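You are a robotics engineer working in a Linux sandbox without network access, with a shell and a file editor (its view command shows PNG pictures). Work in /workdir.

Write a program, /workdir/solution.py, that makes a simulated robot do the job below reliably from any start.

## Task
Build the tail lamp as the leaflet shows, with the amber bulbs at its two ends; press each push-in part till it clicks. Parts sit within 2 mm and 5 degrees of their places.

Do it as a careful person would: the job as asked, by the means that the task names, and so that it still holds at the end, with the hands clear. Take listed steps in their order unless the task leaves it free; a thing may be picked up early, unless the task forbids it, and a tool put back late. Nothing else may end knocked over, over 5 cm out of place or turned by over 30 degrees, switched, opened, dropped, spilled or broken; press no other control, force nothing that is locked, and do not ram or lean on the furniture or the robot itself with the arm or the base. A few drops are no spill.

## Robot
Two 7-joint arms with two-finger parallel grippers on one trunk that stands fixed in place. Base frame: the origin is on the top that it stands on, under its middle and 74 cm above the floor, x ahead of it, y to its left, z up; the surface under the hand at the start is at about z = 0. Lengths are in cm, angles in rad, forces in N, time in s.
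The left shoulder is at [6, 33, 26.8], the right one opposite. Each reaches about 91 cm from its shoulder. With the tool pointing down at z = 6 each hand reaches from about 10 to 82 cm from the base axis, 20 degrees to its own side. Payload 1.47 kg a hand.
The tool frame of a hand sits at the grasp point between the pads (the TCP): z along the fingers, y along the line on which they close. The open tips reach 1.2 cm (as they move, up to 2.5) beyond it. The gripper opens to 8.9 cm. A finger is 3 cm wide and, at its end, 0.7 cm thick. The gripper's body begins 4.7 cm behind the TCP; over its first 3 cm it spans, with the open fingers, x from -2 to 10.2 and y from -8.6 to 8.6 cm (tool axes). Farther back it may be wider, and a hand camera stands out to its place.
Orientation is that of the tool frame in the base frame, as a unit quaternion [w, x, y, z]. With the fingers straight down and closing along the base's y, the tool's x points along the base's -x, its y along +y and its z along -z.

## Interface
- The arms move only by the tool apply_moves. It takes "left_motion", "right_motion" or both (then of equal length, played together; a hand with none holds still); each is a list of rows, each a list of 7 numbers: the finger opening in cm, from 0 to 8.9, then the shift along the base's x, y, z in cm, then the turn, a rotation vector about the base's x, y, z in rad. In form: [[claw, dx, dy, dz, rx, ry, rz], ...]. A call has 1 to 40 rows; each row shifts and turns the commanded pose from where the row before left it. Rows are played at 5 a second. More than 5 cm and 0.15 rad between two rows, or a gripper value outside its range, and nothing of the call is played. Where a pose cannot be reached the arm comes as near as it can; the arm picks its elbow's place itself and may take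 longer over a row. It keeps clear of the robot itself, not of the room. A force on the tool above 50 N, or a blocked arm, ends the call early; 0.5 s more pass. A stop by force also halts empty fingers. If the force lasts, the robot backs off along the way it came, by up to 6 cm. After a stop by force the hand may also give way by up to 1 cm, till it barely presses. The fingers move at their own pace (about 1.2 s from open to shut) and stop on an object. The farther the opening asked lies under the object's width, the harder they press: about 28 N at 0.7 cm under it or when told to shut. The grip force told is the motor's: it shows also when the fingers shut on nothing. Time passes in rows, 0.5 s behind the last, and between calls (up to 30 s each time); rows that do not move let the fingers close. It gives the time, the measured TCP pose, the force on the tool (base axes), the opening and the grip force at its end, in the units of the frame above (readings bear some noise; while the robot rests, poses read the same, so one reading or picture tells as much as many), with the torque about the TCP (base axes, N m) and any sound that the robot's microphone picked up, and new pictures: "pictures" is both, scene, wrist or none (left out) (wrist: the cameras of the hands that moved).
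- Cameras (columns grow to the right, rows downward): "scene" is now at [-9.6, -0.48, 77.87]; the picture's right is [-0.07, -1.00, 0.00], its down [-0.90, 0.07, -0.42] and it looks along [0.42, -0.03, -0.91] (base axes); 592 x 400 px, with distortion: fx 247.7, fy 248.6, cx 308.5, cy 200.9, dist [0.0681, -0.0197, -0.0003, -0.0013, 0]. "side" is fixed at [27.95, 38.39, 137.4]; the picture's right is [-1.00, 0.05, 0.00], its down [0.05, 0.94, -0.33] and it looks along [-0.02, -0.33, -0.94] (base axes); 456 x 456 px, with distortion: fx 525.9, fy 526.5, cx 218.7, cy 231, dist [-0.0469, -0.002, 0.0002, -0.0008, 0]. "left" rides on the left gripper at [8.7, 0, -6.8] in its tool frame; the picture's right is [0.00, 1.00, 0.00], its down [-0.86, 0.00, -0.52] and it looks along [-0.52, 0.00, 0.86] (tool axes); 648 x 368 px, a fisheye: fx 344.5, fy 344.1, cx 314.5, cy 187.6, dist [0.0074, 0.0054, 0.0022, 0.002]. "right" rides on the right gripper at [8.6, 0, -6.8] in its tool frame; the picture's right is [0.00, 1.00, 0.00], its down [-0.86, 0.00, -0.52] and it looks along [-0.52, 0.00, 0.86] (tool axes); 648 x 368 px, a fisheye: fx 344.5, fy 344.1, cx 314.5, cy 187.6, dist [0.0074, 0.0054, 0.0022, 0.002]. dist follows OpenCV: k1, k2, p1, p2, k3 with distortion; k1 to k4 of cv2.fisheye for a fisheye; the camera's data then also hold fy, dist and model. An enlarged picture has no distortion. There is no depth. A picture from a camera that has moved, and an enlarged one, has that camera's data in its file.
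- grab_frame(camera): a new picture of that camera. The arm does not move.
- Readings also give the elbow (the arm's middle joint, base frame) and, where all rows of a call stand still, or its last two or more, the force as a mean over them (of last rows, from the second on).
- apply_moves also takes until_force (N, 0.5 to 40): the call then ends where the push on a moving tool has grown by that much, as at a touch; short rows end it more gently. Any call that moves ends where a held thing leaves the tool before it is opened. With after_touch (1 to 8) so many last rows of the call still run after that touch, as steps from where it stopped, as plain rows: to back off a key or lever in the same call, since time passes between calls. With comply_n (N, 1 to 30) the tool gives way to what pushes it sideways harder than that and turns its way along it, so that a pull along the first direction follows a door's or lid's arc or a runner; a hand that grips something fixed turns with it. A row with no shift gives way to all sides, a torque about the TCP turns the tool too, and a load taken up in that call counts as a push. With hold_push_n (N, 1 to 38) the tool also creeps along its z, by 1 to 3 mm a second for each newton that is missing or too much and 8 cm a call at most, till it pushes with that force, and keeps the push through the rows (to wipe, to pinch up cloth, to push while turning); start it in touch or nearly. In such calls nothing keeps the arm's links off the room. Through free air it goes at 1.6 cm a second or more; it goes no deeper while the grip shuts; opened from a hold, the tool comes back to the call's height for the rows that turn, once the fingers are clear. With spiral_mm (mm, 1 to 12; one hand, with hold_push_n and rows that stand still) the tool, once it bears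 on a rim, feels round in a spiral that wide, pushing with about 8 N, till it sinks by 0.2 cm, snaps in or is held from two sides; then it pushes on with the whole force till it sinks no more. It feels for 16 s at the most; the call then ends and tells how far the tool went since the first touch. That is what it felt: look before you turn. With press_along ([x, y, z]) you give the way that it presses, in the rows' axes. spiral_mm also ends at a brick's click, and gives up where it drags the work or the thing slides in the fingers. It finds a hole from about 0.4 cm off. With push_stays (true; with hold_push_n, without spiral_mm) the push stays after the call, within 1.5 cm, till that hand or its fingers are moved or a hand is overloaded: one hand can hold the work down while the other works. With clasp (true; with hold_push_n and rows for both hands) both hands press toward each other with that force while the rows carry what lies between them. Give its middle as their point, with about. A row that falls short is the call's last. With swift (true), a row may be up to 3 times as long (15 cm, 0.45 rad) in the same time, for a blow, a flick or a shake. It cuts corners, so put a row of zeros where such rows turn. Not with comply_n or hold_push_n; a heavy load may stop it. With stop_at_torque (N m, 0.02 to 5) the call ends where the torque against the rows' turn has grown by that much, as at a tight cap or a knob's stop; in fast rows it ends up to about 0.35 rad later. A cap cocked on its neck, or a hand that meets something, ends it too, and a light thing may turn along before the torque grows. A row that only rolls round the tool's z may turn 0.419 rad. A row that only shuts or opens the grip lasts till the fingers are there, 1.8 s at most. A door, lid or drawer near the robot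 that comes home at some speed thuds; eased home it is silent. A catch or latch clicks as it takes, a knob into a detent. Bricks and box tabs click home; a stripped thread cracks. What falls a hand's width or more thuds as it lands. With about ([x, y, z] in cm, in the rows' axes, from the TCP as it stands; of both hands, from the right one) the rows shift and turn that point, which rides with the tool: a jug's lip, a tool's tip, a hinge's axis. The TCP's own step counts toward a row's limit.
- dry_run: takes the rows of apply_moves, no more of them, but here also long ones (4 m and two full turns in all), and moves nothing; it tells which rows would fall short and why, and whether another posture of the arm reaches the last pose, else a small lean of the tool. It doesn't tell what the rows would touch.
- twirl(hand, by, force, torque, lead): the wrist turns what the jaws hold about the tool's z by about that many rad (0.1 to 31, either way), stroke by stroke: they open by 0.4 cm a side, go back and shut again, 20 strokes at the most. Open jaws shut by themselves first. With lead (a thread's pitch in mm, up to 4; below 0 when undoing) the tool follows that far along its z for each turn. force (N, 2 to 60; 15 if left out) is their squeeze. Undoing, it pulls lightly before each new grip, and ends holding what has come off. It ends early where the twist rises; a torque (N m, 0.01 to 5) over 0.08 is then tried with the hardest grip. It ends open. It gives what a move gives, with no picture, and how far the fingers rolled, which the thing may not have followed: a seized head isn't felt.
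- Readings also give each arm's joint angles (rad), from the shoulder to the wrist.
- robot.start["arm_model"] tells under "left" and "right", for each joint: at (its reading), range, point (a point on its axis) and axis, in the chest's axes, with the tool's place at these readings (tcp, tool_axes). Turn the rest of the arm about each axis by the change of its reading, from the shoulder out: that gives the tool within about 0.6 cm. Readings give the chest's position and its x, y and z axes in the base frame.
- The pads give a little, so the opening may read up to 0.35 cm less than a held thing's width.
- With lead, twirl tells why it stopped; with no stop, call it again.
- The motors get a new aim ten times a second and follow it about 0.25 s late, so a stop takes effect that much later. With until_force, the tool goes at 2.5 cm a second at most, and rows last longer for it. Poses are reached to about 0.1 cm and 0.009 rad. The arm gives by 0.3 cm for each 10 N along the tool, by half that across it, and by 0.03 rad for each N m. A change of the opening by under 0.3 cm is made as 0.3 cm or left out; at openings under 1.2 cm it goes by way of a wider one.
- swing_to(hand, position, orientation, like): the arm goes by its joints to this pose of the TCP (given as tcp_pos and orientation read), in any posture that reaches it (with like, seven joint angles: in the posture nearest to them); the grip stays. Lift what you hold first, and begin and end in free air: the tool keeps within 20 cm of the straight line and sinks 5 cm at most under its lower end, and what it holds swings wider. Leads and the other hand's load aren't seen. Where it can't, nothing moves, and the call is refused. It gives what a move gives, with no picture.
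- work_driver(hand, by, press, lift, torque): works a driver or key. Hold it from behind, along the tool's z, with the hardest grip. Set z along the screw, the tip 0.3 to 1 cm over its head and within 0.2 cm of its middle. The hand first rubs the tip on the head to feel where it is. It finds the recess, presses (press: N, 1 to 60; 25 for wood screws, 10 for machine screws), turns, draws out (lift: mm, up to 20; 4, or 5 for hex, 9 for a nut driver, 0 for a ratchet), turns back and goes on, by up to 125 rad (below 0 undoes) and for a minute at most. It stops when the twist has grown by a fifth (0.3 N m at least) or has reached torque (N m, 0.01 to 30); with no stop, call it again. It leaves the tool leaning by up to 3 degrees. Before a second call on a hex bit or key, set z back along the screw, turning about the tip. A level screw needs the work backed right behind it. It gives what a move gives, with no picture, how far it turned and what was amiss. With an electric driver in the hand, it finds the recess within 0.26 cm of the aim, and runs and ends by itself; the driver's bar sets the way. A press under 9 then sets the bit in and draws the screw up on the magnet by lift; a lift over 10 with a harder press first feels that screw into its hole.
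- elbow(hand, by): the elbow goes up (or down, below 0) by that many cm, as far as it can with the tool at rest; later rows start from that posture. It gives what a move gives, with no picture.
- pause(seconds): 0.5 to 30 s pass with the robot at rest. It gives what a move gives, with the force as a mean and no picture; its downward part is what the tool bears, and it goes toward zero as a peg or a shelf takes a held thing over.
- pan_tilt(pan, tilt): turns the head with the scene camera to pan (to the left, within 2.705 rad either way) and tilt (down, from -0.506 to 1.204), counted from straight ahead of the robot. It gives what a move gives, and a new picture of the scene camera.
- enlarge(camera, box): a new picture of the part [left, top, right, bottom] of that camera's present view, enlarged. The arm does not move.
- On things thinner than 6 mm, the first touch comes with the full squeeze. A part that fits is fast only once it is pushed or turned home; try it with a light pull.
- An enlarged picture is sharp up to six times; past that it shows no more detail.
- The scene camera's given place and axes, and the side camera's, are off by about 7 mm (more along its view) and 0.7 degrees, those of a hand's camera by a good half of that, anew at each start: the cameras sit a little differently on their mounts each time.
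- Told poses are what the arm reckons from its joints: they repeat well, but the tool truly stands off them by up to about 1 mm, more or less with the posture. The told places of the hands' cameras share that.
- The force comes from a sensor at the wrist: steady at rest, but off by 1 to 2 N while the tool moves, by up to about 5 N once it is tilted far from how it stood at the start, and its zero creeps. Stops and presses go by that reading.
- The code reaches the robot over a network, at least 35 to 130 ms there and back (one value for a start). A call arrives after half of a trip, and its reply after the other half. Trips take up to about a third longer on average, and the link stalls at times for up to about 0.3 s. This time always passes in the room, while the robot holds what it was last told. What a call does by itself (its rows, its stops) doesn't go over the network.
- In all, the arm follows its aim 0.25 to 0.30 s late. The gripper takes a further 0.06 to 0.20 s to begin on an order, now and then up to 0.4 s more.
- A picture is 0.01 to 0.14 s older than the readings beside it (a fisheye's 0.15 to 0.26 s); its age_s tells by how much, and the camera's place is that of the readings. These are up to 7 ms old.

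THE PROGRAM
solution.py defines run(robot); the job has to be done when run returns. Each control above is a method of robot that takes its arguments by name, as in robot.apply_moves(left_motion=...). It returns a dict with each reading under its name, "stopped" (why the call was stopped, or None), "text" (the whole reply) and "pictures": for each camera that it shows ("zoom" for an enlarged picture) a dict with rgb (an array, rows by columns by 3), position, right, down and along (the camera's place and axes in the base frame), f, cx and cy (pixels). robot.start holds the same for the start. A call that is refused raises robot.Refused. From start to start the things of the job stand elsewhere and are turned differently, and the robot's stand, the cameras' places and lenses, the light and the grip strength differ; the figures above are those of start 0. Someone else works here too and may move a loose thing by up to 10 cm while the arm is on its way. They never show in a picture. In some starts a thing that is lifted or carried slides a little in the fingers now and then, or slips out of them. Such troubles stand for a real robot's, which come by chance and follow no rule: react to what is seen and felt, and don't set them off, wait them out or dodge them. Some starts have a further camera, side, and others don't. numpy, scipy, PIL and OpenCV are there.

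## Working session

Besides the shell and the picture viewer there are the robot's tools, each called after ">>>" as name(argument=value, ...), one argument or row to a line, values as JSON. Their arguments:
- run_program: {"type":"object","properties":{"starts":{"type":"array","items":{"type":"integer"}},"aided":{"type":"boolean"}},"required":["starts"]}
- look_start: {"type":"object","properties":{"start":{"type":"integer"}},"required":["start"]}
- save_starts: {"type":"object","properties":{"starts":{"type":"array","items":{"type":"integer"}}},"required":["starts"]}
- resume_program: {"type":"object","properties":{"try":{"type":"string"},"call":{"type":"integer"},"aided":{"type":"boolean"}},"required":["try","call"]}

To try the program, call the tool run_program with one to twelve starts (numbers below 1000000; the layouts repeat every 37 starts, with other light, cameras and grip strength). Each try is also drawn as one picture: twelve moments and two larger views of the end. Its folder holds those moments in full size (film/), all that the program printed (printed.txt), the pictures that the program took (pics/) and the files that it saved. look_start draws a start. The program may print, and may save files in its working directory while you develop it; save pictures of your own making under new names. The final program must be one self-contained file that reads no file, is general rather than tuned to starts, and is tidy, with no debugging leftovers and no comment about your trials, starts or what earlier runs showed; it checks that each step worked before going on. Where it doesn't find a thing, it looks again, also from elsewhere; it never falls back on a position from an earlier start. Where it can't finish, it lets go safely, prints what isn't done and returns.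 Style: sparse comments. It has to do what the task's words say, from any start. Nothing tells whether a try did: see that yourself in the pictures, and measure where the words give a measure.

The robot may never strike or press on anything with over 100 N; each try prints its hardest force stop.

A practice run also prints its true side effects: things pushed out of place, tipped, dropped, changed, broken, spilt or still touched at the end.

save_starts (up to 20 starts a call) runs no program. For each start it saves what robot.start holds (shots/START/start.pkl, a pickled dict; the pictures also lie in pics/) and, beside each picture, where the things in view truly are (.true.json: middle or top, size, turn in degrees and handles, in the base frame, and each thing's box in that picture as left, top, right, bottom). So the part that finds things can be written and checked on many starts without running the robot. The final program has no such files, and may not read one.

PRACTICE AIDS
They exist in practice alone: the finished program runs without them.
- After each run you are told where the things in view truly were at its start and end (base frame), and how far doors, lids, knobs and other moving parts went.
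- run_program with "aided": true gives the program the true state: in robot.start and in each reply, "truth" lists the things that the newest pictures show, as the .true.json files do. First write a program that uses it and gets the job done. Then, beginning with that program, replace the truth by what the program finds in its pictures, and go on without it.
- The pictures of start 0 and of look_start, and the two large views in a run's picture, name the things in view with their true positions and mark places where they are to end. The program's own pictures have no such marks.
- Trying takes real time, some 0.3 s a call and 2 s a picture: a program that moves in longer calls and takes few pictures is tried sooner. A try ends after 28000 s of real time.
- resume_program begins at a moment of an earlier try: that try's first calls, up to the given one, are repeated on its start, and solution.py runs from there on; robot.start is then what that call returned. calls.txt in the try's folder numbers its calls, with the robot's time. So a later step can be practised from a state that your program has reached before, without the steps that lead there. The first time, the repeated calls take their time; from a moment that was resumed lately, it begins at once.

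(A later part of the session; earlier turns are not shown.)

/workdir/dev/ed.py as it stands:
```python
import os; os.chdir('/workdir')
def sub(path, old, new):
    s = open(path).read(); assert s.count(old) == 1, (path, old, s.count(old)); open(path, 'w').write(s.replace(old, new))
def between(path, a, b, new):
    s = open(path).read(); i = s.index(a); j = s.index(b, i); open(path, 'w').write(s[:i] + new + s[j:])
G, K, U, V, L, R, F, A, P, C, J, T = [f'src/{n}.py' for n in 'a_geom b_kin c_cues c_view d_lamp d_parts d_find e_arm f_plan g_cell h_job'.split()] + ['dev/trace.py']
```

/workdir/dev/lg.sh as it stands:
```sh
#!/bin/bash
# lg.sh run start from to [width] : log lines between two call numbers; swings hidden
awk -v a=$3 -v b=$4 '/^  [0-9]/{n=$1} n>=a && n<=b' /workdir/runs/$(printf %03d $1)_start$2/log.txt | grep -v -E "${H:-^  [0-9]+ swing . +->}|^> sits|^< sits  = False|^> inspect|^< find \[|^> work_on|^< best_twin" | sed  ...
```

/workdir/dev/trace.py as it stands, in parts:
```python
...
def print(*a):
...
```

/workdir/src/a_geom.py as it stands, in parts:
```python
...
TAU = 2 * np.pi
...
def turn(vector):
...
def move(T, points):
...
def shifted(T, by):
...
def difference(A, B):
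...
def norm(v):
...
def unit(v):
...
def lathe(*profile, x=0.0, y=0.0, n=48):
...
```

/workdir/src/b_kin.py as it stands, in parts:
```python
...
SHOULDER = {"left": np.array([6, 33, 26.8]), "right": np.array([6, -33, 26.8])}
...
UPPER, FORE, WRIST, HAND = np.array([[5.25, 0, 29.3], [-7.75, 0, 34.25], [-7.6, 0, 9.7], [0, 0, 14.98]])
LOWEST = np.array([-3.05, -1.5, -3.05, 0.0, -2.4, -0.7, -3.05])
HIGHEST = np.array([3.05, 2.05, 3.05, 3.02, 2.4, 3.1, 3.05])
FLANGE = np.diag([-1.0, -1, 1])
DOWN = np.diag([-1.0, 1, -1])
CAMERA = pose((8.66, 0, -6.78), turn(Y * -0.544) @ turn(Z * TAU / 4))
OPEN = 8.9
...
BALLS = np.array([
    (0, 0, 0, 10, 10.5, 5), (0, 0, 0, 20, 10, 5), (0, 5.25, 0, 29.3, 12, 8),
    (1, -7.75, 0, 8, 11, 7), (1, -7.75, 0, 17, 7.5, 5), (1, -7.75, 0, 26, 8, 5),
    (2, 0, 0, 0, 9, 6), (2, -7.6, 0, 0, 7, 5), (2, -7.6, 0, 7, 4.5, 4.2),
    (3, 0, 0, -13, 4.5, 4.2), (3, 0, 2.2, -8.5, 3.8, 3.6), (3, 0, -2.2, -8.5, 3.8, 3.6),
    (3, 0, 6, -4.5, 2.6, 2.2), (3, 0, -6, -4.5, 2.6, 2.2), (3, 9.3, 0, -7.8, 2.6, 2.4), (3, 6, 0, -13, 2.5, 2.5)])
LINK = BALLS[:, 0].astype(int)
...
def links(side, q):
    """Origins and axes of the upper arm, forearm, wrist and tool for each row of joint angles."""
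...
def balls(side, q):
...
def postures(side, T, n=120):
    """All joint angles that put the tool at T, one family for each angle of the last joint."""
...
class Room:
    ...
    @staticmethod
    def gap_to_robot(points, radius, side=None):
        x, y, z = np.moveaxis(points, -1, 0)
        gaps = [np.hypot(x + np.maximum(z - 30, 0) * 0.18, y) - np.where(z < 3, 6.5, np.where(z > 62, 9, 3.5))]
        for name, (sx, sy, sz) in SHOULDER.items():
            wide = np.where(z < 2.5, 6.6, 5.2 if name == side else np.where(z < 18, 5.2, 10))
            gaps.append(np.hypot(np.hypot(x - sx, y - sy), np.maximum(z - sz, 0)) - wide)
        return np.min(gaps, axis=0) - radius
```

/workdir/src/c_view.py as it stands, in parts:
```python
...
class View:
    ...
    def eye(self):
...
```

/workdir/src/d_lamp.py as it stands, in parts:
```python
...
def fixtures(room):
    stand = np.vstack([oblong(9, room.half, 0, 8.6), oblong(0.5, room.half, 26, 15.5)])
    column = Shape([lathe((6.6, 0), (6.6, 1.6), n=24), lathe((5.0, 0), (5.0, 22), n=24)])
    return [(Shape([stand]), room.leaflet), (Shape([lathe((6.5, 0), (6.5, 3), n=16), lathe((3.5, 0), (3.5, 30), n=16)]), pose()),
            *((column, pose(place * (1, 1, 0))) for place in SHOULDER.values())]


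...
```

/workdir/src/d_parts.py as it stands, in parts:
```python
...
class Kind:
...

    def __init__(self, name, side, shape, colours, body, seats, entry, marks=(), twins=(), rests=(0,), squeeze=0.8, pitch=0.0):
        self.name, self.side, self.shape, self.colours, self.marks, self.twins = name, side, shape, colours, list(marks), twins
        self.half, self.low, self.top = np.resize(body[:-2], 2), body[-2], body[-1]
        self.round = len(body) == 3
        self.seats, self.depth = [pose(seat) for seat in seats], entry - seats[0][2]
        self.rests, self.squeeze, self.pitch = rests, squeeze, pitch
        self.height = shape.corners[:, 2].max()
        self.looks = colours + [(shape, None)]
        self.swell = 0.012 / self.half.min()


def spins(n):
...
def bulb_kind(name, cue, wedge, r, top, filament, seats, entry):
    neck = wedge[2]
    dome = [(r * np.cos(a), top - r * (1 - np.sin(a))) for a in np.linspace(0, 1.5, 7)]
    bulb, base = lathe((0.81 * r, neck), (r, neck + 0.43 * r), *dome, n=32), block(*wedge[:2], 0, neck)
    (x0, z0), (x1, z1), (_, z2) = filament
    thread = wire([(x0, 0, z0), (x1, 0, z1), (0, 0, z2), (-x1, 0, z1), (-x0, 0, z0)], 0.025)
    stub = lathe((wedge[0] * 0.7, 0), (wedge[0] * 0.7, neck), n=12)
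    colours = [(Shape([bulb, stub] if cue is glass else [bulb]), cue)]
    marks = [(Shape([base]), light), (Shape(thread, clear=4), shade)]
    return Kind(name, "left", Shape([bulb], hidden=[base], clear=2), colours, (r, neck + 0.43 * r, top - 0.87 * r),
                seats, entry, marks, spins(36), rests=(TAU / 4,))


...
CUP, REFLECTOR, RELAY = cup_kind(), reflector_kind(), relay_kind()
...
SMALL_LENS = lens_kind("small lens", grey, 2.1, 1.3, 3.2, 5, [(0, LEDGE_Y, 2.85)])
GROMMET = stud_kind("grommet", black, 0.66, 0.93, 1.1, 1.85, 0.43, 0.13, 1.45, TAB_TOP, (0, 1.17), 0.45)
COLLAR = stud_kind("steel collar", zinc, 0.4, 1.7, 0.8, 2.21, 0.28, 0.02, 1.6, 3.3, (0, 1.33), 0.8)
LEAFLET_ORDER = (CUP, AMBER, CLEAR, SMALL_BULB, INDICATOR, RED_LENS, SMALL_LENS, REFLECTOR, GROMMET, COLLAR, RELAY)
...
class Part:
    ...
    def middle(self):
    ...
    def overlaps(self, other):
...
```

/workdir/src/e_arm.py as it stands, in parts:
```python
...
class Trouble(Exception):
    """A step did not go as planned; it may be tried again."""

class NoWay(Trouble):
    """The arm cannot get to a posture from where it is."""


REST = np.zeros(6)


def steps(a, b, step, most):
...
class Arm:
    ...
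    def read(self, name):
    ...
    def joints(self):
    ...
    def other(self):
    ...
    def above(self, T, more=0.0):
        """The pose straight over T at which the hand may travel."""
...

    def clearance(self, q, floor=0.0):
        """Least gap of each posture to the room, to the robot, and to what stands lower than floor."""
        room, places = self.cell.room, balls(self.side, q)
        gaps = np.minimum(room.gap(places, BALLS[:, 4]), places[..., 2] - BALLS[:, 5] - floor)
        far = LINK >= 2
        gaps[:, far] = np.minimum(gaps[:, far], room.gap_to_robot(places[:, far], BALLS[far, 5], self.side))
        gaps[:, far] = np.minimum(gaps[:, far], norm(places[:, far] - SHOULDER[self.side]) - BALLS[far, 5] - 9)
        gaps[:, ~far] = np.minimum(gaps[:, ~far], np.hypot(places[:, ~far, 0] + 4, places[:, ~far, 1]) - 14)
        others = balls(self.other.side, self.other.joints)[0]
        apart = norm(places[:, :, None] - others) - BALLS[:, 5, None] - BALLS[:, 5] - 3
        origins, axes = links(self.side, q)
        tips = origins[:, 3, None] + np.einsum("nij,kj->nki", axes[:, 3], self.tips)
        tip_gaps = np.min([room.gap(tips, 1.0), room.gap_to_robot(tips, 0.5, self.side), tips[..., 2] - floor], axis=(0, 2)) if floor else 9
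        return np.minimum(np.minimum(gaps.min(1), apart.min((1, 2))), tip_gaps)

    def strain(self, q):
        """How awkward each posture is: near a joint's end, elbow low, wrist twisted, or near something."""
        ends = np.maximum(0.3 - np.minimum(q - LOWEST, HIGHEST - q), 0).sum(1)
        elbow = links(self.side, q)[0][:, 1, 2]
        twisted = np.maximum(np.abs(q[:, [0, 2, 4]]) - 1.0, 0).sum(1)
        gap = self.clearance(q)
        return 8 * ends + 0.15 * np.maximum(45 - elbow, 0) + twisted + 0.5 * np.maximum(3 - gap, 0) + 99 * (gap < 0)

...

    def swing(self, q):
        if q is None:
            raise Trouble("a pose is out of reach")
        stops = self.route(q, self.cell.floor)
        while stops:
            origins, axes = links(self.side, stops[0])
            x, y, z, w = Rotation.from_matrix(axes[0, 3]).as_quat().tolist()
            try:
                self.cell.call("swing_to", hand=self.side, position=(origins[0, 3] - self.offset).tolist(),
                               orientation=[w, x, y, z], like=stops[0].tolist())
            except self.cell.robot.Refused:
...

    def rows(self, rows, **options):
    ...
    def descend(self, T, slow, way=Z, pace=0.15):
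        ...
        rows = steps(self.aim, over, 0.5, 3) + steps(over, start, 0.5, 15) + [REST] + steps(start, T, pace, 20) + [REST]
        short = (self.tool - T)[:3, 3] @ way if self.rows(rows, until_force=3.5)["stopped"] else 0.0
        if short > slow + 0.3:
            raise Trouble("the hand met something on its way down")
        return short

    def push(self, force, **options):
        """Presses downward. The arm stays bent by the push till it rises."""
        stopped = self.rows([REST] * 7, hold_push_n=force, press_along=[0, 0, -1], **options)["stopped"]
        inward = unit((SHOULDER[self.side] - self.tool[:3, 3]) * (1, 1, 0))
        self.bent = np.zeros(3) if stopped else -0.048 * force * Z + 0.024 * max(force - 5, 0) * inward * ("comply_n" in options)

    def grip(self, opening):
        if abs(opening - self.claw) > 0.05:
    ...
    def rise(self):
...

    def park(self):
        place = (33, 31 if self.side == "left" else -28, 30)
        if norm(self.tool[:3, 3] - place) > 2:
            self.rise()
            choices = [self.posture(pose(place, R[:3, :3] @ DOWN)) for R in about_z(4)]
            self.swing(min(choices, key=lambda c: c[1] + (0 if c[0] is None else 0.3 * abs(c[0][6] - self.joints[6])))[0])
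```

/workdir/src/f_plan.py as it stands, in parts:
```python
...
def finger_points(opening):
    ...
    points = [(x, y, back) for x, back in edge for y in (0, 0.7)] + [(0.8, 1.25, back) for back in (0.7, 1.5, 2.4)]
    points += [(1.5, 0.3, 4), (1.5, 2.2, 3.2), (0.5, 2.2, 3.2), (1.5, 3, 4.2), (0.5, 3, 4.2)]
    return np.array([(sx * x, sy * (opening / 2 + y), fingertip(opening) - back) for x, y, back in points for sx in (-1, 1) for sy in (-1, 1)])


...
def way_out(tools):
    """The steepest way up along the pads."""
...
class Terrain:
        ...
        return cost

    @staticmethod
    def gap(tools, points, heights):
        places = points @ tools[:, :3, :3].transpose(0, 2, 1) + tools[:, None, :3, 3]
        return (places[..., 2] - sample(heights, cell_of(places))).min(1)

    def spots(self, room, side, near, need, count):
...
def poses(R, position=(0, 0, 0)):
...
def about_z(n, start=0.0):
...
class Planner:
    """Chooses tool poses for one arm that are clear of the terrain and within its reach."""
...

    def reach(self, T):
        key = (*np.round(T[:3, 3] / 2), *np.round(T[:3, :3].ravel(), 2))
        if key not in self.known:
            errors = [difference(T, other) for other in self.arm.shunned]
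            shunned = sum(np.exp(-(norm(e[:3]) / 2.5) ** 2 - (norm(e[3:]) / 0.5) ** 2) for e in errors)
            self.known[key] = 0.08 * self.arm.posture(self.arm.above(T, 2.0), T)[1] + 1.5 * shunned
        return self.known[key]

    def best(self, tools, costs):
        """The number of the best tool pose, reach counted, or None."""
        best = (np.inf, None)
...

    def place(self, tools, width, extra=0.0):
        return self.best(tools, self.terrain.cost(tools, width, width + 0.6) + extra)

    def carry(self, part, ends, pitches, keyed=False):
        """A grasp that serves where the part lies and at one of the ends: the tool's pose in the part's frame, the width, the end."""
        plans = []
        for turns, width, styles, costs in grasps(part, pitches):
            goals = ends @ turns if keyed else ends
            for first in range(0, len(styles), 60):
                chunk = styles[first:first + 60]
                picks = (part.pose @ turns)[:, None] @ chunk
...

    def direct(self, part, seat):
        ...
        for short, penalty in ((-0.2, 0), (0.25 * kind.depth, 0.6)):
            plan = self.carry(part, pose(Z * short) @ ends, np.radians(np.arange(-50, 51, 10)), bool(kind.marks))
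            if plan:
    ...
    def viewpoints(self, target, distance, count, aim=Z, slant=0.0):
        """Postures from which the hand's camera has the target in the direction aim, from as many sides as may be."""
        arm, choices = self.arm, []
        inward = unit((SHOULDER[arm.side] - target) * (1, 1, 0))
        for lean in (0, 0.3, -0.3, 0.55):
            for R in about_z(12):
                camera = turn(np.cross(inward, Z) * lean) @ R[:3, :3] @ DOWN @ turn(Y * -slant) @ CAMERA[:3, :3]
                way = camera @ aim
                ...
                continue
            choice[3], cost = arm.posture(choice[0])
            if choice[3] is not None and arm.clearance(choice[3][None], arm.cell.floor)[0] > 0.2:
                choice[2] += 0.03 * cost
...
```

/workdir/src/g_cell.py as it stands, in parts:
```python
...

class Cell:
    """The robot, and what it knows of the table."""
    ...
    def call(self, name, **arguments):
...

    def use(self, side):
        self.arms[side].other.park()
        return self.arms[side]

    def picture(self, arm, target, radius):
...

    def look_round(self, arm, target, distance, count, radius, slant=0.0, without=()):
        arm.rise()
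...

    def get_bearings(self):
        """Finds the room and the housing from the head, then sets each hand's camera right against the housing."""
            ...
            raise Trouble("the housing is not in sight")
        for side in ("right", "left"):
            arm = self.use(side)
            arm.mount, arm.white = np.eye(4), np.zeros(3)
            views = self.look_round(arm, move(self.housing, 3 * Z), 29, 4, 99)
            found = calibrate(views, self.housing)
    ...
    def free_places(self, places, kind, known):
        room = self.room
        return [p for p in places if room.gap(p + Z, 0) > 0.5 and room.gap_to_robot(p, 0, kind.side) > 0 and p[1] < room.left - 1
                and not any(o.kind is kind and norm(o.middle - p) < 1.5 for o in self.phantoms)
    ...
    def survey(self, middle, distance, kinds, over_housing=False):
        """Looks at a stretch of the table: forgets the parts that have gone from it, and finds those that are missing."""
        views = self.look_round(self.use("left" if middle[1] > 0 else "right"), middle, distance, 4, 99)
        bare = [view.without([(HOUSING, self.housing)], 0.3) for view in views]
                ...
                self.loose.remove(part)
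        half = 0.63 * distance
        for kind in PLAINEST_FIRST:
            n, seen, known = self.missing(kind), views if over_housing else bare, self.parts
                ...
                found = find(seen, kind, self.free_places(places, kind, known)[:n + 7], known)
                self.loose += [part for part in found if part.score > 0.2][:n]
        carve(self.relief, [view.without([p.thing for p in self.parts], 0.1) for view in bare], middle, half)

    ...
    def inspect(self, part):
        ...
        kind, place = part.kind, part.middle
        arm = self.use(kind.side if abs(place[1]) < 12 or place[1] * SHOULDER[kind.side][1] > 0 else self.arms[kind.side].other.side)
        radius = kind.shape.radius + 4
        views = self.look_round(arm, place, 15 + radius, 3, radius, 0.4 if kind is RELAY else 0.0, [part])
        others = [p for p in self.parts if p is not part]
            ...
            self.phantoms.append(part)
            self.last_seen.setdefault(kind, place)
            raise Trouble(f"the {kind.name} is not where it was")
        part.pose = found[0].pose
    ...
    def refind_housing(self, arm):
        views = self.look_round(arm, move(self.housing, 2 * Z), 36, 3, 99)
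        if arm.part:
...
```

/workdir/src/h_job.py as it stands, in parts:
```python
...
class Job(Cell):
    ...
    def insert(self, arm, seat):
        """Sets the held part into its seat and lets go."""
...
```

View /workdir/pics/m.png

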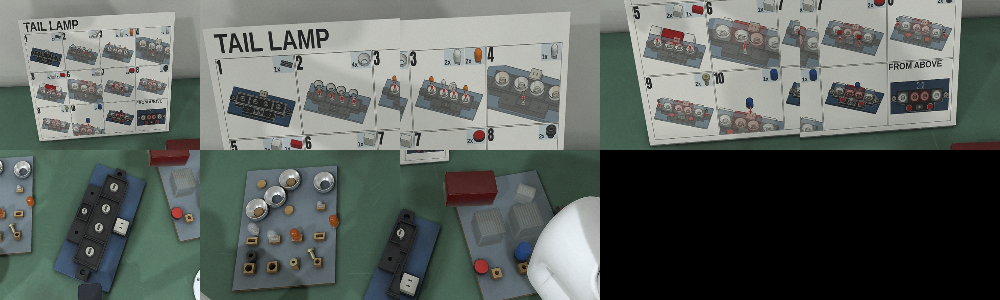

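```bash
cd /workdir && python dev/at.py 18 12 696 30.88 14.46 6.59 | head -1; H=zzz sh dev/lg.sh 18 12 686 699 170; grep -n 'refit_housing' runs/018_start12/log.txt | tail -7 | cut -c1-120; ls runs/018_start12/film
```

```text
left [-0.1 -0.5  0.8  2.7  0.5  0.8  2.1] x [-0.3  1.   0. ] y [1.  0.3 0. ] z [ 0.  0. -1.]
 686 swing l -> [30.15 15.58 12.05] t20 F[0.3 -0.1 -0.2] w1.96 g6 
< find_held V145 = <grommet [-0.43 0 2.78] t160 y-22 s0.82> moved [0 0 0] [0 0 0]
< refit_housing [V145] = [{[32.56 0.17 0.04] t0 y-83} 0.59] moved [-0.03 0.08 0.03] 0.003
< line_up = [{[30.11 15.63 4.86] t160 y121} False]
 689 l [-0.04 0.12 -7.46]  -> [30.13 15.63 5.75] t20 F[0.3 -0.3 0.4] w2.16 g14 STOP touch 
 690 l [0 0 0] hold_push_n=8 spiral_mm=3 -> [30.07 15.56 4.94] t21 F[0.6 0.3 0.8] w2.04 g12 STOP it sank and bears again, or is held from two sides [-0.12, 0.06, -0.76]
 691 l [0 0 0] hold_push_n=5 -> [30.09 15.55 4.92] t21 F[-0.9 1 4 ] w2.04 g12 
 692 l [0 0 0] -> [30.08 15.55 4.92] t21 F[0.1 0.4 -0.3] w2.60 g0 
 693 l [0 0 6.86] -> [29.99 15.6 11.62] t21 F[0.3 0.1 -0.6] w2.60 g0 
> press left grommet {[-14.4 0 1.45] t0 y0}
 694 l [0 0 0] -> [30 15.59 11.62] t21 F[0.3 0 -0.6] w0.00 g23 
 695 swing l -> [30.83 14.44 11.13] t0 F[-0.3 -0.1 -0.2] w0.00 g22 
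 696 l [0 0 -5.91]  -> [30.88 14.46 6.59] t0 F[0 0.2 0.6] w0.00 g23 STOP touch 
 697 l [0 0 0] hold_push_n=32 -> [30.31 14.91 5.68] t0 F[0.1 0.1 -0.3] w0.00 g23 HEARD snap STOP the force on the tool passed its limit at 50 N (the readings are from 
 698 l [0 0 5.49] -> [30.37 14.87 11.24] t1 F[-0.4 0.2 -0.3] w0.00 g23 
< press = True
 699 l [0 0 0] -> [30.37 14.88 11.21] t1 F[-0.2 0 0 ] w8.88 g0 
816:< refit_housing [V140] = [{[32.55  0.08  0.01] t0 y-83} 0.76] moved [-0.11  0.04  0.01] -0.002 0.1s
855:< refit_housing [V145] = [{[32.56  0.17  0.04] t0 y-83} 0.59] moved [-0.03  0.08  0.03] 0.003 0.1s
923:< refit_housing [V153] = [{[32.66  0.24  0.06] t0 y-83} 0.86] moved [0.02 0.06 0.06] -0.005 0.1s
943:< refit_housing [V154 V155 V156] = [{[32.56  0.11 -0.03] t0 y-83} 0.54] moved [-0.04 -0.12 -0.02] 0.004 0.4s
976:< refit_housing [V161] = [{[32.63  0.19  0.04] t0 y-83} 0.54] moved [-0.15 -0.07  0.03] 0.008 0.1s
1013:< refit_housing [V166] = [{[32.64  0.19  0.03] t0 y-83} 0.60] moved [-0.04 -0.    0.02] -0.003 0.1s
1054:< refit_housing [V171] = [{[32.63  0.06  0.01] t0 y-83} 0.90] moved [-0.   -0.14  0.01] -0.002 0.1s
00_0s.png
01_48s.png
02_101s.png
03_177s.png
04_256s.png
05_417s.png
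06_584s.png
07_843s.png
08_989s.png
09_1216s.png
10_1429s.png
11_1698s.png
```

```bash
cd /workdir && cp -r src /tmp/src_018 && python - <<'E'
exec(open('dev/ed.py').read())
# --- kinematic limits, hand model
sub(K,'''LOWEST = np.array([-3.05, -1.5, -3.05, 0.0, -2.4, -0.7, -3.05])
HIGHEST = np.array([3.05, 2.05, 3.05, 3.02, 2.4, 3.1, 3.05])
''','''LOWEST = np.array([-2.1, -1.4, -2.1, 0.1, -2.0, -0.4, -3.05])
HIGHEST = np.array([2.1, 1.7, 2.1, 2.86, 2.0, 2.45, 3.05])
WAITING = np.array([0, -0.5, 0, 1.7, 0, 1.94, 0])
REACHING = np.array([0, 0.1, 0, 1.6, 0, 1.44, 0])
''')
sub(K,'''    (3, 0, 6, -4.5, 2.6, 2.2), (3, 0, -6, -4.5, 2.6, 2.2), (3, 9.3, 0, -7.8, 2.6, 2.4), (3, 6, 0, -13, 2.5, 2.5)])''',
'''    (3, 0, 6, -4.5, 2.6, 2.2), (3, 0, -6, -4.5, 2.6, 2.2), (3, -4, 0, -8.8, 2.6, 2.4), (3, -4, 0, -11.2, 2.6, 2.4),
    (3, 9.3, 0, -7.8, 2.6, 2.4), (3, 5.8, 0, -10.7, 2, 1.8)])''')
between(K,'''        for name, (sx, sy, sz) in SHOULDER.items():''','''        return np.min(gaps''','''        for sx, sy, sz in SHOULDER.values():
            gaps += [np.hypot(np.hypot(x - sx, y - sy), np.maximum(z - sz, 0)) - 7.1, norm(points - (sx, sy, sz)) - 11]
''')
sub(K,'def gap_to_robot(points, radius, side=None):','def gap_to_robot(points, radius):')
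# --- arm
between(A,'    def clearance(','    def strain(','''    def clearance(self, q, travel=False, beside=WAITING):
        """Least gap of each posture to the room, the robot and the things on the table; the hand counts for those only as it travels."""
        room, floor, places, sizes = self.cell.room, self.cell.floor, balls(self.side, q), BALLS[:, 5]
        under = floor if travel else np.where(LINK < 3, floor - 1.5, 0)
        to_robot = np.where(LINK < 2, np.hypot(places[..., 0] + 4, places[..., 1]) - 14, room.gap_to_robot(places, sizes))
        to_other = norm(places[:, :, None] - balls(self.other.side, beside)[0]) - sizes[:, None] - sizes - 3
        gaps = [room.gap(places, BALLS[:, 4]), places[..., 2] - sizes - under, to_robot, to_other.min(2)]
        origins, axes = links(self.side, q)
        tips = origins[:, 3, None] + np.einsum("nij,kj->nki", axes[:, 3], self.tips)
        if travel:
            gaps += [room.gap(tips, 1.0), room.gap_to_robot(tips, 0), tips[..., 2] - floor]
        return np.hstack(gaps).min(1)

''')
between(A,'    def strain(','    def swing(','''    def strain(self, q, margin):
        """How awkward each posture is: near a joint's end, elbow low, wrist twisted, or near something."""
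        ends = np.minimum(q - LOWEST, HIGHEST - q)
        elbow = links(self.side, q)[0][:, 1, 2]
        twisted = np.maximum(np.abs(q[:, [0, 2, 4]]) - 1.0, 0).sum(1)
        gap = np.minimum(self.clearance(q), 3)
        barred = (gap < margin) | (ends.min(1) < 0.04 * margin)
        return 8 * np.maximum(0.3 - ends, 0).sum(1) + 0.15 * np.maximum(45 - elbow, 0) + twisted + 0.5 * (3 - gap) + 99 * barred

    def posture(self, *poses, margin=0.0):
        """The best posture at the first pose from which the arm can slide on through the others, and its cost."""
        q = postures(self.side, poses[0])
        if not len(q):
            return None, np.inf
        cost, before = self.strain(q, margin), q
        for T in poses[1:]:
            after = postures(self.side, T)
            if not len(after):
                return None, np.inf
            steps = norm((before[:, None] - after) * (0.5, 1, 0.5, 1, 1, 1, 1))
            nearest = steps.argmin(1)
            cost = np.maximum(cost, self.strain(after, margin)[nearest]) + 8 * np.maximum(steps.min(1) - 0.35, 0)
            before = after[nearest]
        best = (cost + 0.35 * norm((q - self.joints) * (1, 1, 1, 1, 1, 1, 0.3))).argmin()
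        return (q[best], cost[best]) if cost[best] < 50 else (None, np.inf)

    def leg(self, a, b):
        """Stops on the straight way between two postures, so close that the tool keeps near its line; None if that way is not free."""
        t = np.linspace(0, 1, int(8 + 7 * np.abs(b - a).max()))[:, None]
        q = a + (b - a) * t
        gaps, tcp = self.clearance(q, True, self.other.joints), links(self.side, q)[0][:, 3]
        if gaps.min() < min(0.3, gaps[0] - 0.2, gaps[-1] - 0.2):
            return None
        if norm(tcp - tcp[0] - (tcp[-1] - tcp[0]) * t).max() < 16 and tcp[:, 2].min() > min(tcp[0, 2], tcp[-1, 2]) - 3.5:
            return [b]
        return [a + (b - a) * k / 3 for k in (1, 2, 3)]

    def route(self, goal):
        """A free way to the goal: straight there, or drawn ever more toward a raised posture."""
        start, detours = self.joints, [[]]
        for pull in (0.1, 0.2, 0.35, 0.6, 1):
            for shares in ((0.5,), (0.2, 0.8), (0, 1)):
                stops = start + np.outer(shares, goal - start)
                detours += [stops + pull * (raised - stops) * (np.arange(7) < 6) for raised in (REACHING, WAITING)]
        for stops in detours:
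            legs = [self.leg(a, b) for a, b in zip([start, *stops], [*stops, goal])]
            if all(legs):
                return sum(legs, [])
        raise NoWay("there is no free way for the arm")

''')
sub(A,'self.route(q, self.cell.floor)','self.route(q)')
sub(A,'''        short = (self.tool - T)[:3, 3] @ way if self.rows(rows, until_force=3.5)["stopped"] else 0.0
        if short > slow + 0.3:
            raise Trouble("the hand met something on its way down")
        return short
''','''        stopped = self.rows(rows, until_force=3.5)["stopped"]
        short = (self.tool - T)[:3, 3]
        if not stopped and norm(short) > 0.35:
            raise Trouble("the arm falls short")
        if short @ way > slow + 0.3:
            raise Bump("the hand met something on its way down")
        return short @ way if stopped else 0.0
''')
sub(A,'''class NoWay(Trouble):
    """The arm cannot get to a posture from where it is."""
''','''class NoWay(Trouble):
    """The arm cannot get to a posture from where it is."""


class Bump(Trouble):
    """Things under the hand are not as they were seen."""
''')
sub(A,'''        """Presses downward. The arm stays bent by the push till it rises."""''','''        """Presses downward, and tells whether it kept that up. The arm stays bent by the push till it rises."""''')
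sub(A,'''* inward * ("comply_n" in options)
''','''* inward * ("comply_n" in options)
        return not stopped
''')
between(A,'    def park(','\n\n\n' if False else '            self.swing(min(choices','''    def park(self):
        if np.abs(self.joints - WAITING)[:6].max() > 0.15:
            self.rise()
''')
s=open(A).read(); s=s[:s.index('            self.swing(min(choices')]+'            self.swing(np.r_[WAITING[:6], np.clip(self.joints[6], -2.5, 2.5)])\n'; open(A,'w').write(s)
sub(C,'room.gap_to_robot(p, 0, kind.side) > 0','room.gap_to_robot(p, -0.5) > 0')
E
grep -n "gap_to_robot\|clearance(" src/*.py | cut -c1-170; python - <<'E'
import sys; sys.path.insert(0,'/workdir')
exec(open('/workdir/src/a_geom.py').read()+open('/workdir/src/b_kin.py').read())
np.set_printoptions(precision=1,suppress=True)
for q in (WAITING,REACHING): print(links('left',q)[0][0], links('left',q)[1][0,3,:,2])
E
```

```text
src/b_kin.py:89:    def gap_to_robot(points, radius):
src/e_arm.py:77:    def clearance(self, q, travel=False, beside=WAITING):
src/e_arm.py:81:        to_robot = np.where(LINK < 2, np.hypot(places[..., 0] + 4, places[..., 1]) - 14, room.gap_to_robot(places, sizes))
src/e_arm.py:87:            gaps += [room.gap(tips, 1.0), room.gap_to_robot(tips, 0), tips[..., 2] - floor]
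src/e_arm.py:95:        gap = np.minimum(self.clearance(q), 3)
src/e_arm.py:120:        gaps, tcp = self.clearance(q, True, self.other.joints), links(self.side, q)[0][:, 3]
src/f_plan.py:238:            if choice[3] is not None and arm.clearance(choice[3][None], arm.cell.floor)[0] > 0.2:
src/g_cell.py:109:        return [p for p in places if room.gap(p + Z, 0) > 0.5 and room.gap_to_robot(p, -0.5) > 0 and p[1] < room.left - 1
[[ 6.  33.  26.8]
 [-3.4 33.  55. ]
 [25.7 33.  74.7]
 [33.3 33.  50. ]] [ 0.  0. -1.]
[[ 6.  33.  26.8]
 [14.1 33.  55.4]
 [49.1 33.  58.7]
 [56.8 33.  34. ]] [ 0.  0. -1.]
```

```bash
cd /workdir && python - <<'E'
exec(open('dev/ed.py').read())
sub(K,'''WAITING = np.array([0, -0.5, 0, 1.7, 0, 1.94, 0])
REACHING = np.array([0, 0.1, 0, 1.6, 0, 1.44, 0])''','''WAITING = np.array([0, -0.6, 0, 1.6, 0, 2.14, 0])
REACHING = np.array([0, -0.1, 0, 1.8, 0, 1.44, 0])''')
sub(L,'lathe((6.6, 0), (6.6, 1.6), n=24)','lathe((7.0, 0), (7.0, 1.6), n=24)')
# --- planner
sub(P,'''(1.5, 0.3, 4), (1.5, 2.2, 3.2), (0.5, 2.2, 3.2), (1.5, 3, 4.2), (0.5, 3, 4.2)]''','''(1.9, 0.3, 3.1), (1.9, 1.3, 3.1), (1.9, 2.2, 3.1), (0.5, 2.2, 3.1), (1.9, 3, 4.2), (0.5, 3, 4.2)]''')
between(P,'    def reach(','    def best(','''    def reach(self, T):
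        key = (*np.round(T[:3, 3]), *np.round(T[:3, :3].ravel(), 2))
        if key not in self.known:
            errors = [difference(T, other) for other in self.arm.shunned]
            shunned = sum(np.exp(-(norm(e[:3]) / 2.5) ** 2 - (norm(e[3:]) / 0.5) ** 2) for e in errors)
            over = self.arm.above(shifted(T, 2.5 * way_out(T)), 1.0)
            self.known[key] = 0.08 * self.arm.posture(over, T, margin=0.6)[1] + 1.5 * shunned
        return self.known[key]

''')
between(P,'    def best(','    def carry(','''    def place(self, tools, width, extra=0.0):
        """The cost and the number of the best of these tool poses, or None."""
        costs, best = self.terrain.cost(tools, width, width + 0.6) + extra, (np.inf, None)
        for k in np.argsort(costs):
            if costs[k] >= best[0]:
                break
            best = min(best, (costs[k] + self.reach(tools[k]), k), key=lambda b: b[0])
        return best if np.isfinite(best[0]) else None

''')
sub(P,'''np.radians(np.arange(-50, 51, 10)), bool(kind.marks))''','''np.radians(np.arange(-kind.slant, kind.slant + 1, 10)), bool(kind.marks))''')
sub(P,'''        inward = unit((SHOULDER[arm.side] - target) * (1, 1, 0))
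        for lean in (0, 0.3, -0.3, 0.55):
            for R in about_z(12):
                camera = turn(np.cross(inward, Z) * lean) @ R[:3, :3] @ DOWN''','''        inward = unit(min((place - target for place in SHOULDER.values()), key=norm) * (1, 1, 0))
        for lean, bearing in ((0, 0), (0.3, 0), (-0.3, 0), (0.55, 0), (0.4, 1.3), (0.4, -1.3)):
            for R in about_z(12):
                camera = turn(turn(Z * bearing) @ np.cross(inward, Z) * lean) @ R[:3, :3] @ DOWN''')
sub(P,'''            choice[3], cost = arm.posture(choice[0])
            if choice[3] is not None and arm.clearance(choice[3][None], arm.cell.floor)[0] > 0.2:''','''            choice[3], cost = arm.posture(choice[0], margin=0.5)
            if choice[3] is not None and arm.clearance(choice[3][None], True)[0] > 0.2:''')
# --- kinds
sub(R,'''twins=(), rests=(0,), squeeze=0.8, pitch=0.0):''','''twins=(), rests=(0,),
                 squeeze=0.8, pitch=0.0, slant=50, force=30):''')
sub(R,'''self.rests, self.squeeze, self.pitch = rests, squeeze, pitch''','''self.rests, self.squeeze, self.pitch, self.slant, self.force = rests, squeeze, pitch, slant, force''')
sub(R,'''spins(36), rests=(TAU / 4,))''','''spins(36), (0, TAU / 4), slant=10, force=21)''')
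sub(R,'''TAB_TOP, (0, 1.17), 0.45)''','''TAB_TOP, (0, 1.17, TAU / 4), 0.45)''')
sub(R,'''3.3, (0, 1.33), 0.8)''','''3.3, (0, 1.33, TAU / 4), 0.8)''')
# --- cell
between(C,'    def look_round(','    def get_bearings(','''    def arms_for(self, place, side="left"):
        """Both arms, the one on that side of the table first."""
        arm = self.arms[side if abs(place[1]) < 12 else "left" if place[1] > 0 else "right"]
        return arm, arm.other

    def look_round(self, arms, target, distance, count, radius, slant=0.0, without=()):
        """Pictures of a place from several sides, and which of these arms took them."""
        terrain, options = self.terrain(*without), []
        for arm in arms:
            options.append((arm, Planner(arm, terrain).viewpoints(target, distance, count, slant=slant)))
            if spread(arm.side, options[-1][1], target) > 0.42:
                break
        arm, stands = max(options, key=lambda o: spread(o[0].side, o[1], target))
        self.use(arm).rise()
        if not arm.part:
            arm.grip(OPEN)
        views = []
        for q in stands:
            try:
                arm.swing(q)
            except NoWay:
                continue
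            self.call("pause", seconds=0.5)
            views.append(self.picture(arm, target, radius))
        if len(views) < 2:
            raise Trouble("there is no good view of a place")
        return arm, views

''')
sub(C,'''    def use(self, side):
        self.arms[side].other.park()
        return self.arms[side]
''','''    @staticmethod
    def use(arm):
        arm.other.park()
        return arm
''')
sub(C,'''        for side in ("right", "left"):
            arm = self.use(side)
            arm.mount, arm.white = np.eye(4), np.zeros(3)
            views = self.look_round(arm, move(self.housing, 3 * Z), 29, 4, 99)''','''        for arm in (self.arms["right"], self.arms["left"]):
            arm.mount, arm.white = np.eye(4), np.zeros(3)
            _, views = self.look_round([arm], move(self.housing, 3 * Z), 29, 4, 99)''')
sub(C,'''        views = self.look_round(self.use("left" if middle[1] > 0 else "right"), middle, distance, 4, 99)''','''        _, views = self.look_round(self.arms_for(middle), middle, distance, 4, 99)''')
sub(C,'''        half = 0.63 * distance
''','''        half, spare = 0.63 * distance, []
''')
sub(C,'''                self.loose += [part for part in found if part.score > 0.2][:n]
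''','''                self.loose += [part for part in found[:n] if part.score > 0.2]
                spare += [part for part in found[n:] if part.score > 0.25]
        for part in sorted(spare, key=lambda p: -p.score):
            if not any(part.overlaps(other) for other in self.parts):
                self.loose.append(part)
''')
sub(C,'''        arm = self.use(kind.side if abs(place[1]) < 12 or place[1] * SHOULDER[kind.side][1] > 0 else self.arms[kind.side].other.side)
        radius = kind.shape.radius + 4
        views = self.look_round(arm, place, 15 + radius, 3, radius, 0.4 if kind is RELAY else 0.0, [part])''','''        radius = kind.shape.radius + 4
        arm, views = self.look_round(self.arms_for(place, kind.side), place, 15 + radius, 3, radius, 0.4 * (kind is RELAY), [part])''')
sub(C,'''            self.last_seen.setdefault(kind, place)
            raise Trouble(f"the {kind.name} is not where it was")''','''            self.last_seen.setdefault(kind, place)
            raise Bump(f"the {kind.name} is not where it was", place)''')
sub(C,'''        views = self.look_round(arm, move(self.housing, 2 * Z), 36, 3, 99)''','''        _, views = self.look_round([arm], move(self.housing, 2 * Z), 36, 3, 99)''')
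sub(C,'''class Cell:''','''def spread(side, stands, target):
    """How far apart the directions lie from which the hand's camera sees the target in these postures."""
    if len(stands) < 2:
        return 0
    origins, axes = links(side, np.array(stands))
    ways = unit(origins[:, 3] + axes[:, 3] @ CAMERA[:3, 3] - target)
    return np.linalg.svd(ways - ways.mean(0))[1][:2].sum() / 2


class Cell:''')
sub(A,'''class Bump(Trouble):
    """Things under the hand are not as they were seen."""
''','''class Changed(Trouble):
    """Things round a place are not as they were seen."""

    def __init__(self, text, place):
        super().__init__(text)
        self.place = place * (1, 1, 0) + Z
''')
sub(A,'raise Bump("the hand met something on its way down")','raise Changed("the hand met something on its way down", T[:3, 3])')
sub(C,'raise Bump(','raise Changed(')
E
cat dev/lv.py | head -30; cat dev/t_find.py | head -30
```

```text
# views of a real run: R=Run(17,4); v=R.view(102); python dev/lv.py run start:V,V,.. [start:V..] [c=cols] [s=scale] [crop=cm]
exec(open('/workdir/dev/off.py').read())
KINDS={k.name:k for k in LEAFLET_ORDER}
class Run:
    def __init__(s,run,start):
        d=f'/workdir/runs/{run:03d}_start{start}';s.L=pickle.load(open(d+'/log.pkl','rb'));s.start=start
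        s.fs=sorted(glob.glob(d+'/pics/*_zoom.png'),key=lambda f:int(f.split('/')[-1].split('_')[0]))
    def view(s,n):
        l=s.L[n];rgb=cv2.imread(s.fs[n])[...,::-1].copy()
        v=View({**l['pic'],'rgb':rgb},l['mount'],l['white']).without([(finger_shape(l['width']),l['tool'])],.1);v.rgb=rgb;v.l=l;v.n=n
        return v
def overlay(v,fits=None,crop=0,gamma=.8):
    im=(255*(v.rgb/255.)**gamma).astype(np.uint8);c=None
    for name,T in v.l['fits'] if fits is None else fits:
        if name=='housing': im=dots(v,move(T,HOUSING.edges(move(inv(T),v.eye),9/v.scale(T[:3,3]))[0]),(0,255,255),im,6)
        else:
            k=KINDS[name];im=show(v,k.shape,T,(255,0,255),im,8);c=move(T,k.shape.middle) if c is None else c
            for sh,_ in k.marks: im=show(v,sh,T,(0,255,0),im,12)
    if crop and c is not None:
        z=im.shape[0]/(2*crop*v.scale(c));u=v.project(c)
        im=cv2.warpAffine(im,np.array([[z,0,im.shape[1]/2-z*u[0]],[0,z,im.shape[0]/2-z*u[1]]]),im.shape[1::-1],flags=cv2.INTER_CUBIC)
    return im
if __name__=='__main__' and sys.argv[0].endswith('lv.py'):
    o=dict(a.split('=') for a in sys.argv[2:] if '=' in a);ims=[];tags=[]
    for a in sys.argv[2:]:
        if ':' in a:
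            R=Run(int(sys.argv[1]),int(a.split(':')[0]))
            for n in map(int,a.split(':')[1].split(',')):
                ims.append(overlay(R.view(n),[] if 'raw' in o else None,float(o.get('crop',0)),float(o.get('g',.8))));tags.append(f'{R.start}:{n}')
    mont(ims,int(o.get('c',3)),'/workdir/pics/m.png',float(o.get('s',.7)),tags)
exec(open('/workdir/dev/off.py').read())
NAMES={'small plate bulb':'small bulb','small plate lens':'small lens'}
sets=[int(a) for a in sys.argv[2].split(',')] if len(sys.argv)>2 else list(SETS)
out={}
for s in sets:
    L=load(SETS[s]);tr=truth(s);rm=room_of(s,L)
    for h in sys.argv[1]:
        vs=survey(s,h,L);known=[];H=M[s,h][1];t0=time.time();txt=[]
        for k in PLAINEST_FIRST:
            if k.side[0]!=h: continue
            n=len(k.seats)
            P=blobs(vs,k,(33,31 if h=='l' else -28),(25,26),n+16)
            P=[p for p in P if rm.gap(p+Z,0)>.5 and rm.gap_to_robot(p,0,k.side)>0 and p[1]<rm.left and not any(s_.depth(move(inv(o.pose),p[None]))[0]>-.2 for o in known for s_ in o.kind.shape.solids)][:n+7]
            F=find(vs,k,P,known);known+=F[:n]
            T=[t for t in tr if NAMES.get(t['name'],t['name'])==k.name]
            w=''
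            for i,f in enumerate(F[:n+1]):
                if i<n and not k.round: best_twin(vs,f)
                w+=(' | ' if i==n else ' ')+f'{f.raw[0]*100:.0f}/{f.raw[1]*100:.0f}'
                if T and i<n:
                    t=min(T,key=lambda t:norm(f.middle-t['centre']));d=norm(f.middle-t['centre']);e=np.degrees(tilt(f.pose))-t['tilt']
                    if d>.35 or abs(e)>12: w+=f'[!d{d:.1f} t{e:+.0f}/{t["tilt"]}]'
                elif i<n: w+=f'(t{np.degrees(tilt(f.pose)):.0f})'
            if len(F)<n: w+=' MISSING'
            txt.append(k.name.split()[0][:5]+k.name.split()[-1][0]+w)
        rel=np.zeros(CELLS,np.float32);carve(rel,[v.without([p.thing for p in known],.1) for v in vs],np.array([33,31 if h=='l' else -28]),25);np.save(f'/tmp/rel_{s}{h}.npy',rel)
        print(s,h,f'{time.time()-t0:.0f}s','; '.join(txt),flush=True)
        pickle.dump([(p.kind.name,p.pose) for p in known],open(f'/tmp/found_{s}{h}.pkl','wb'))
```

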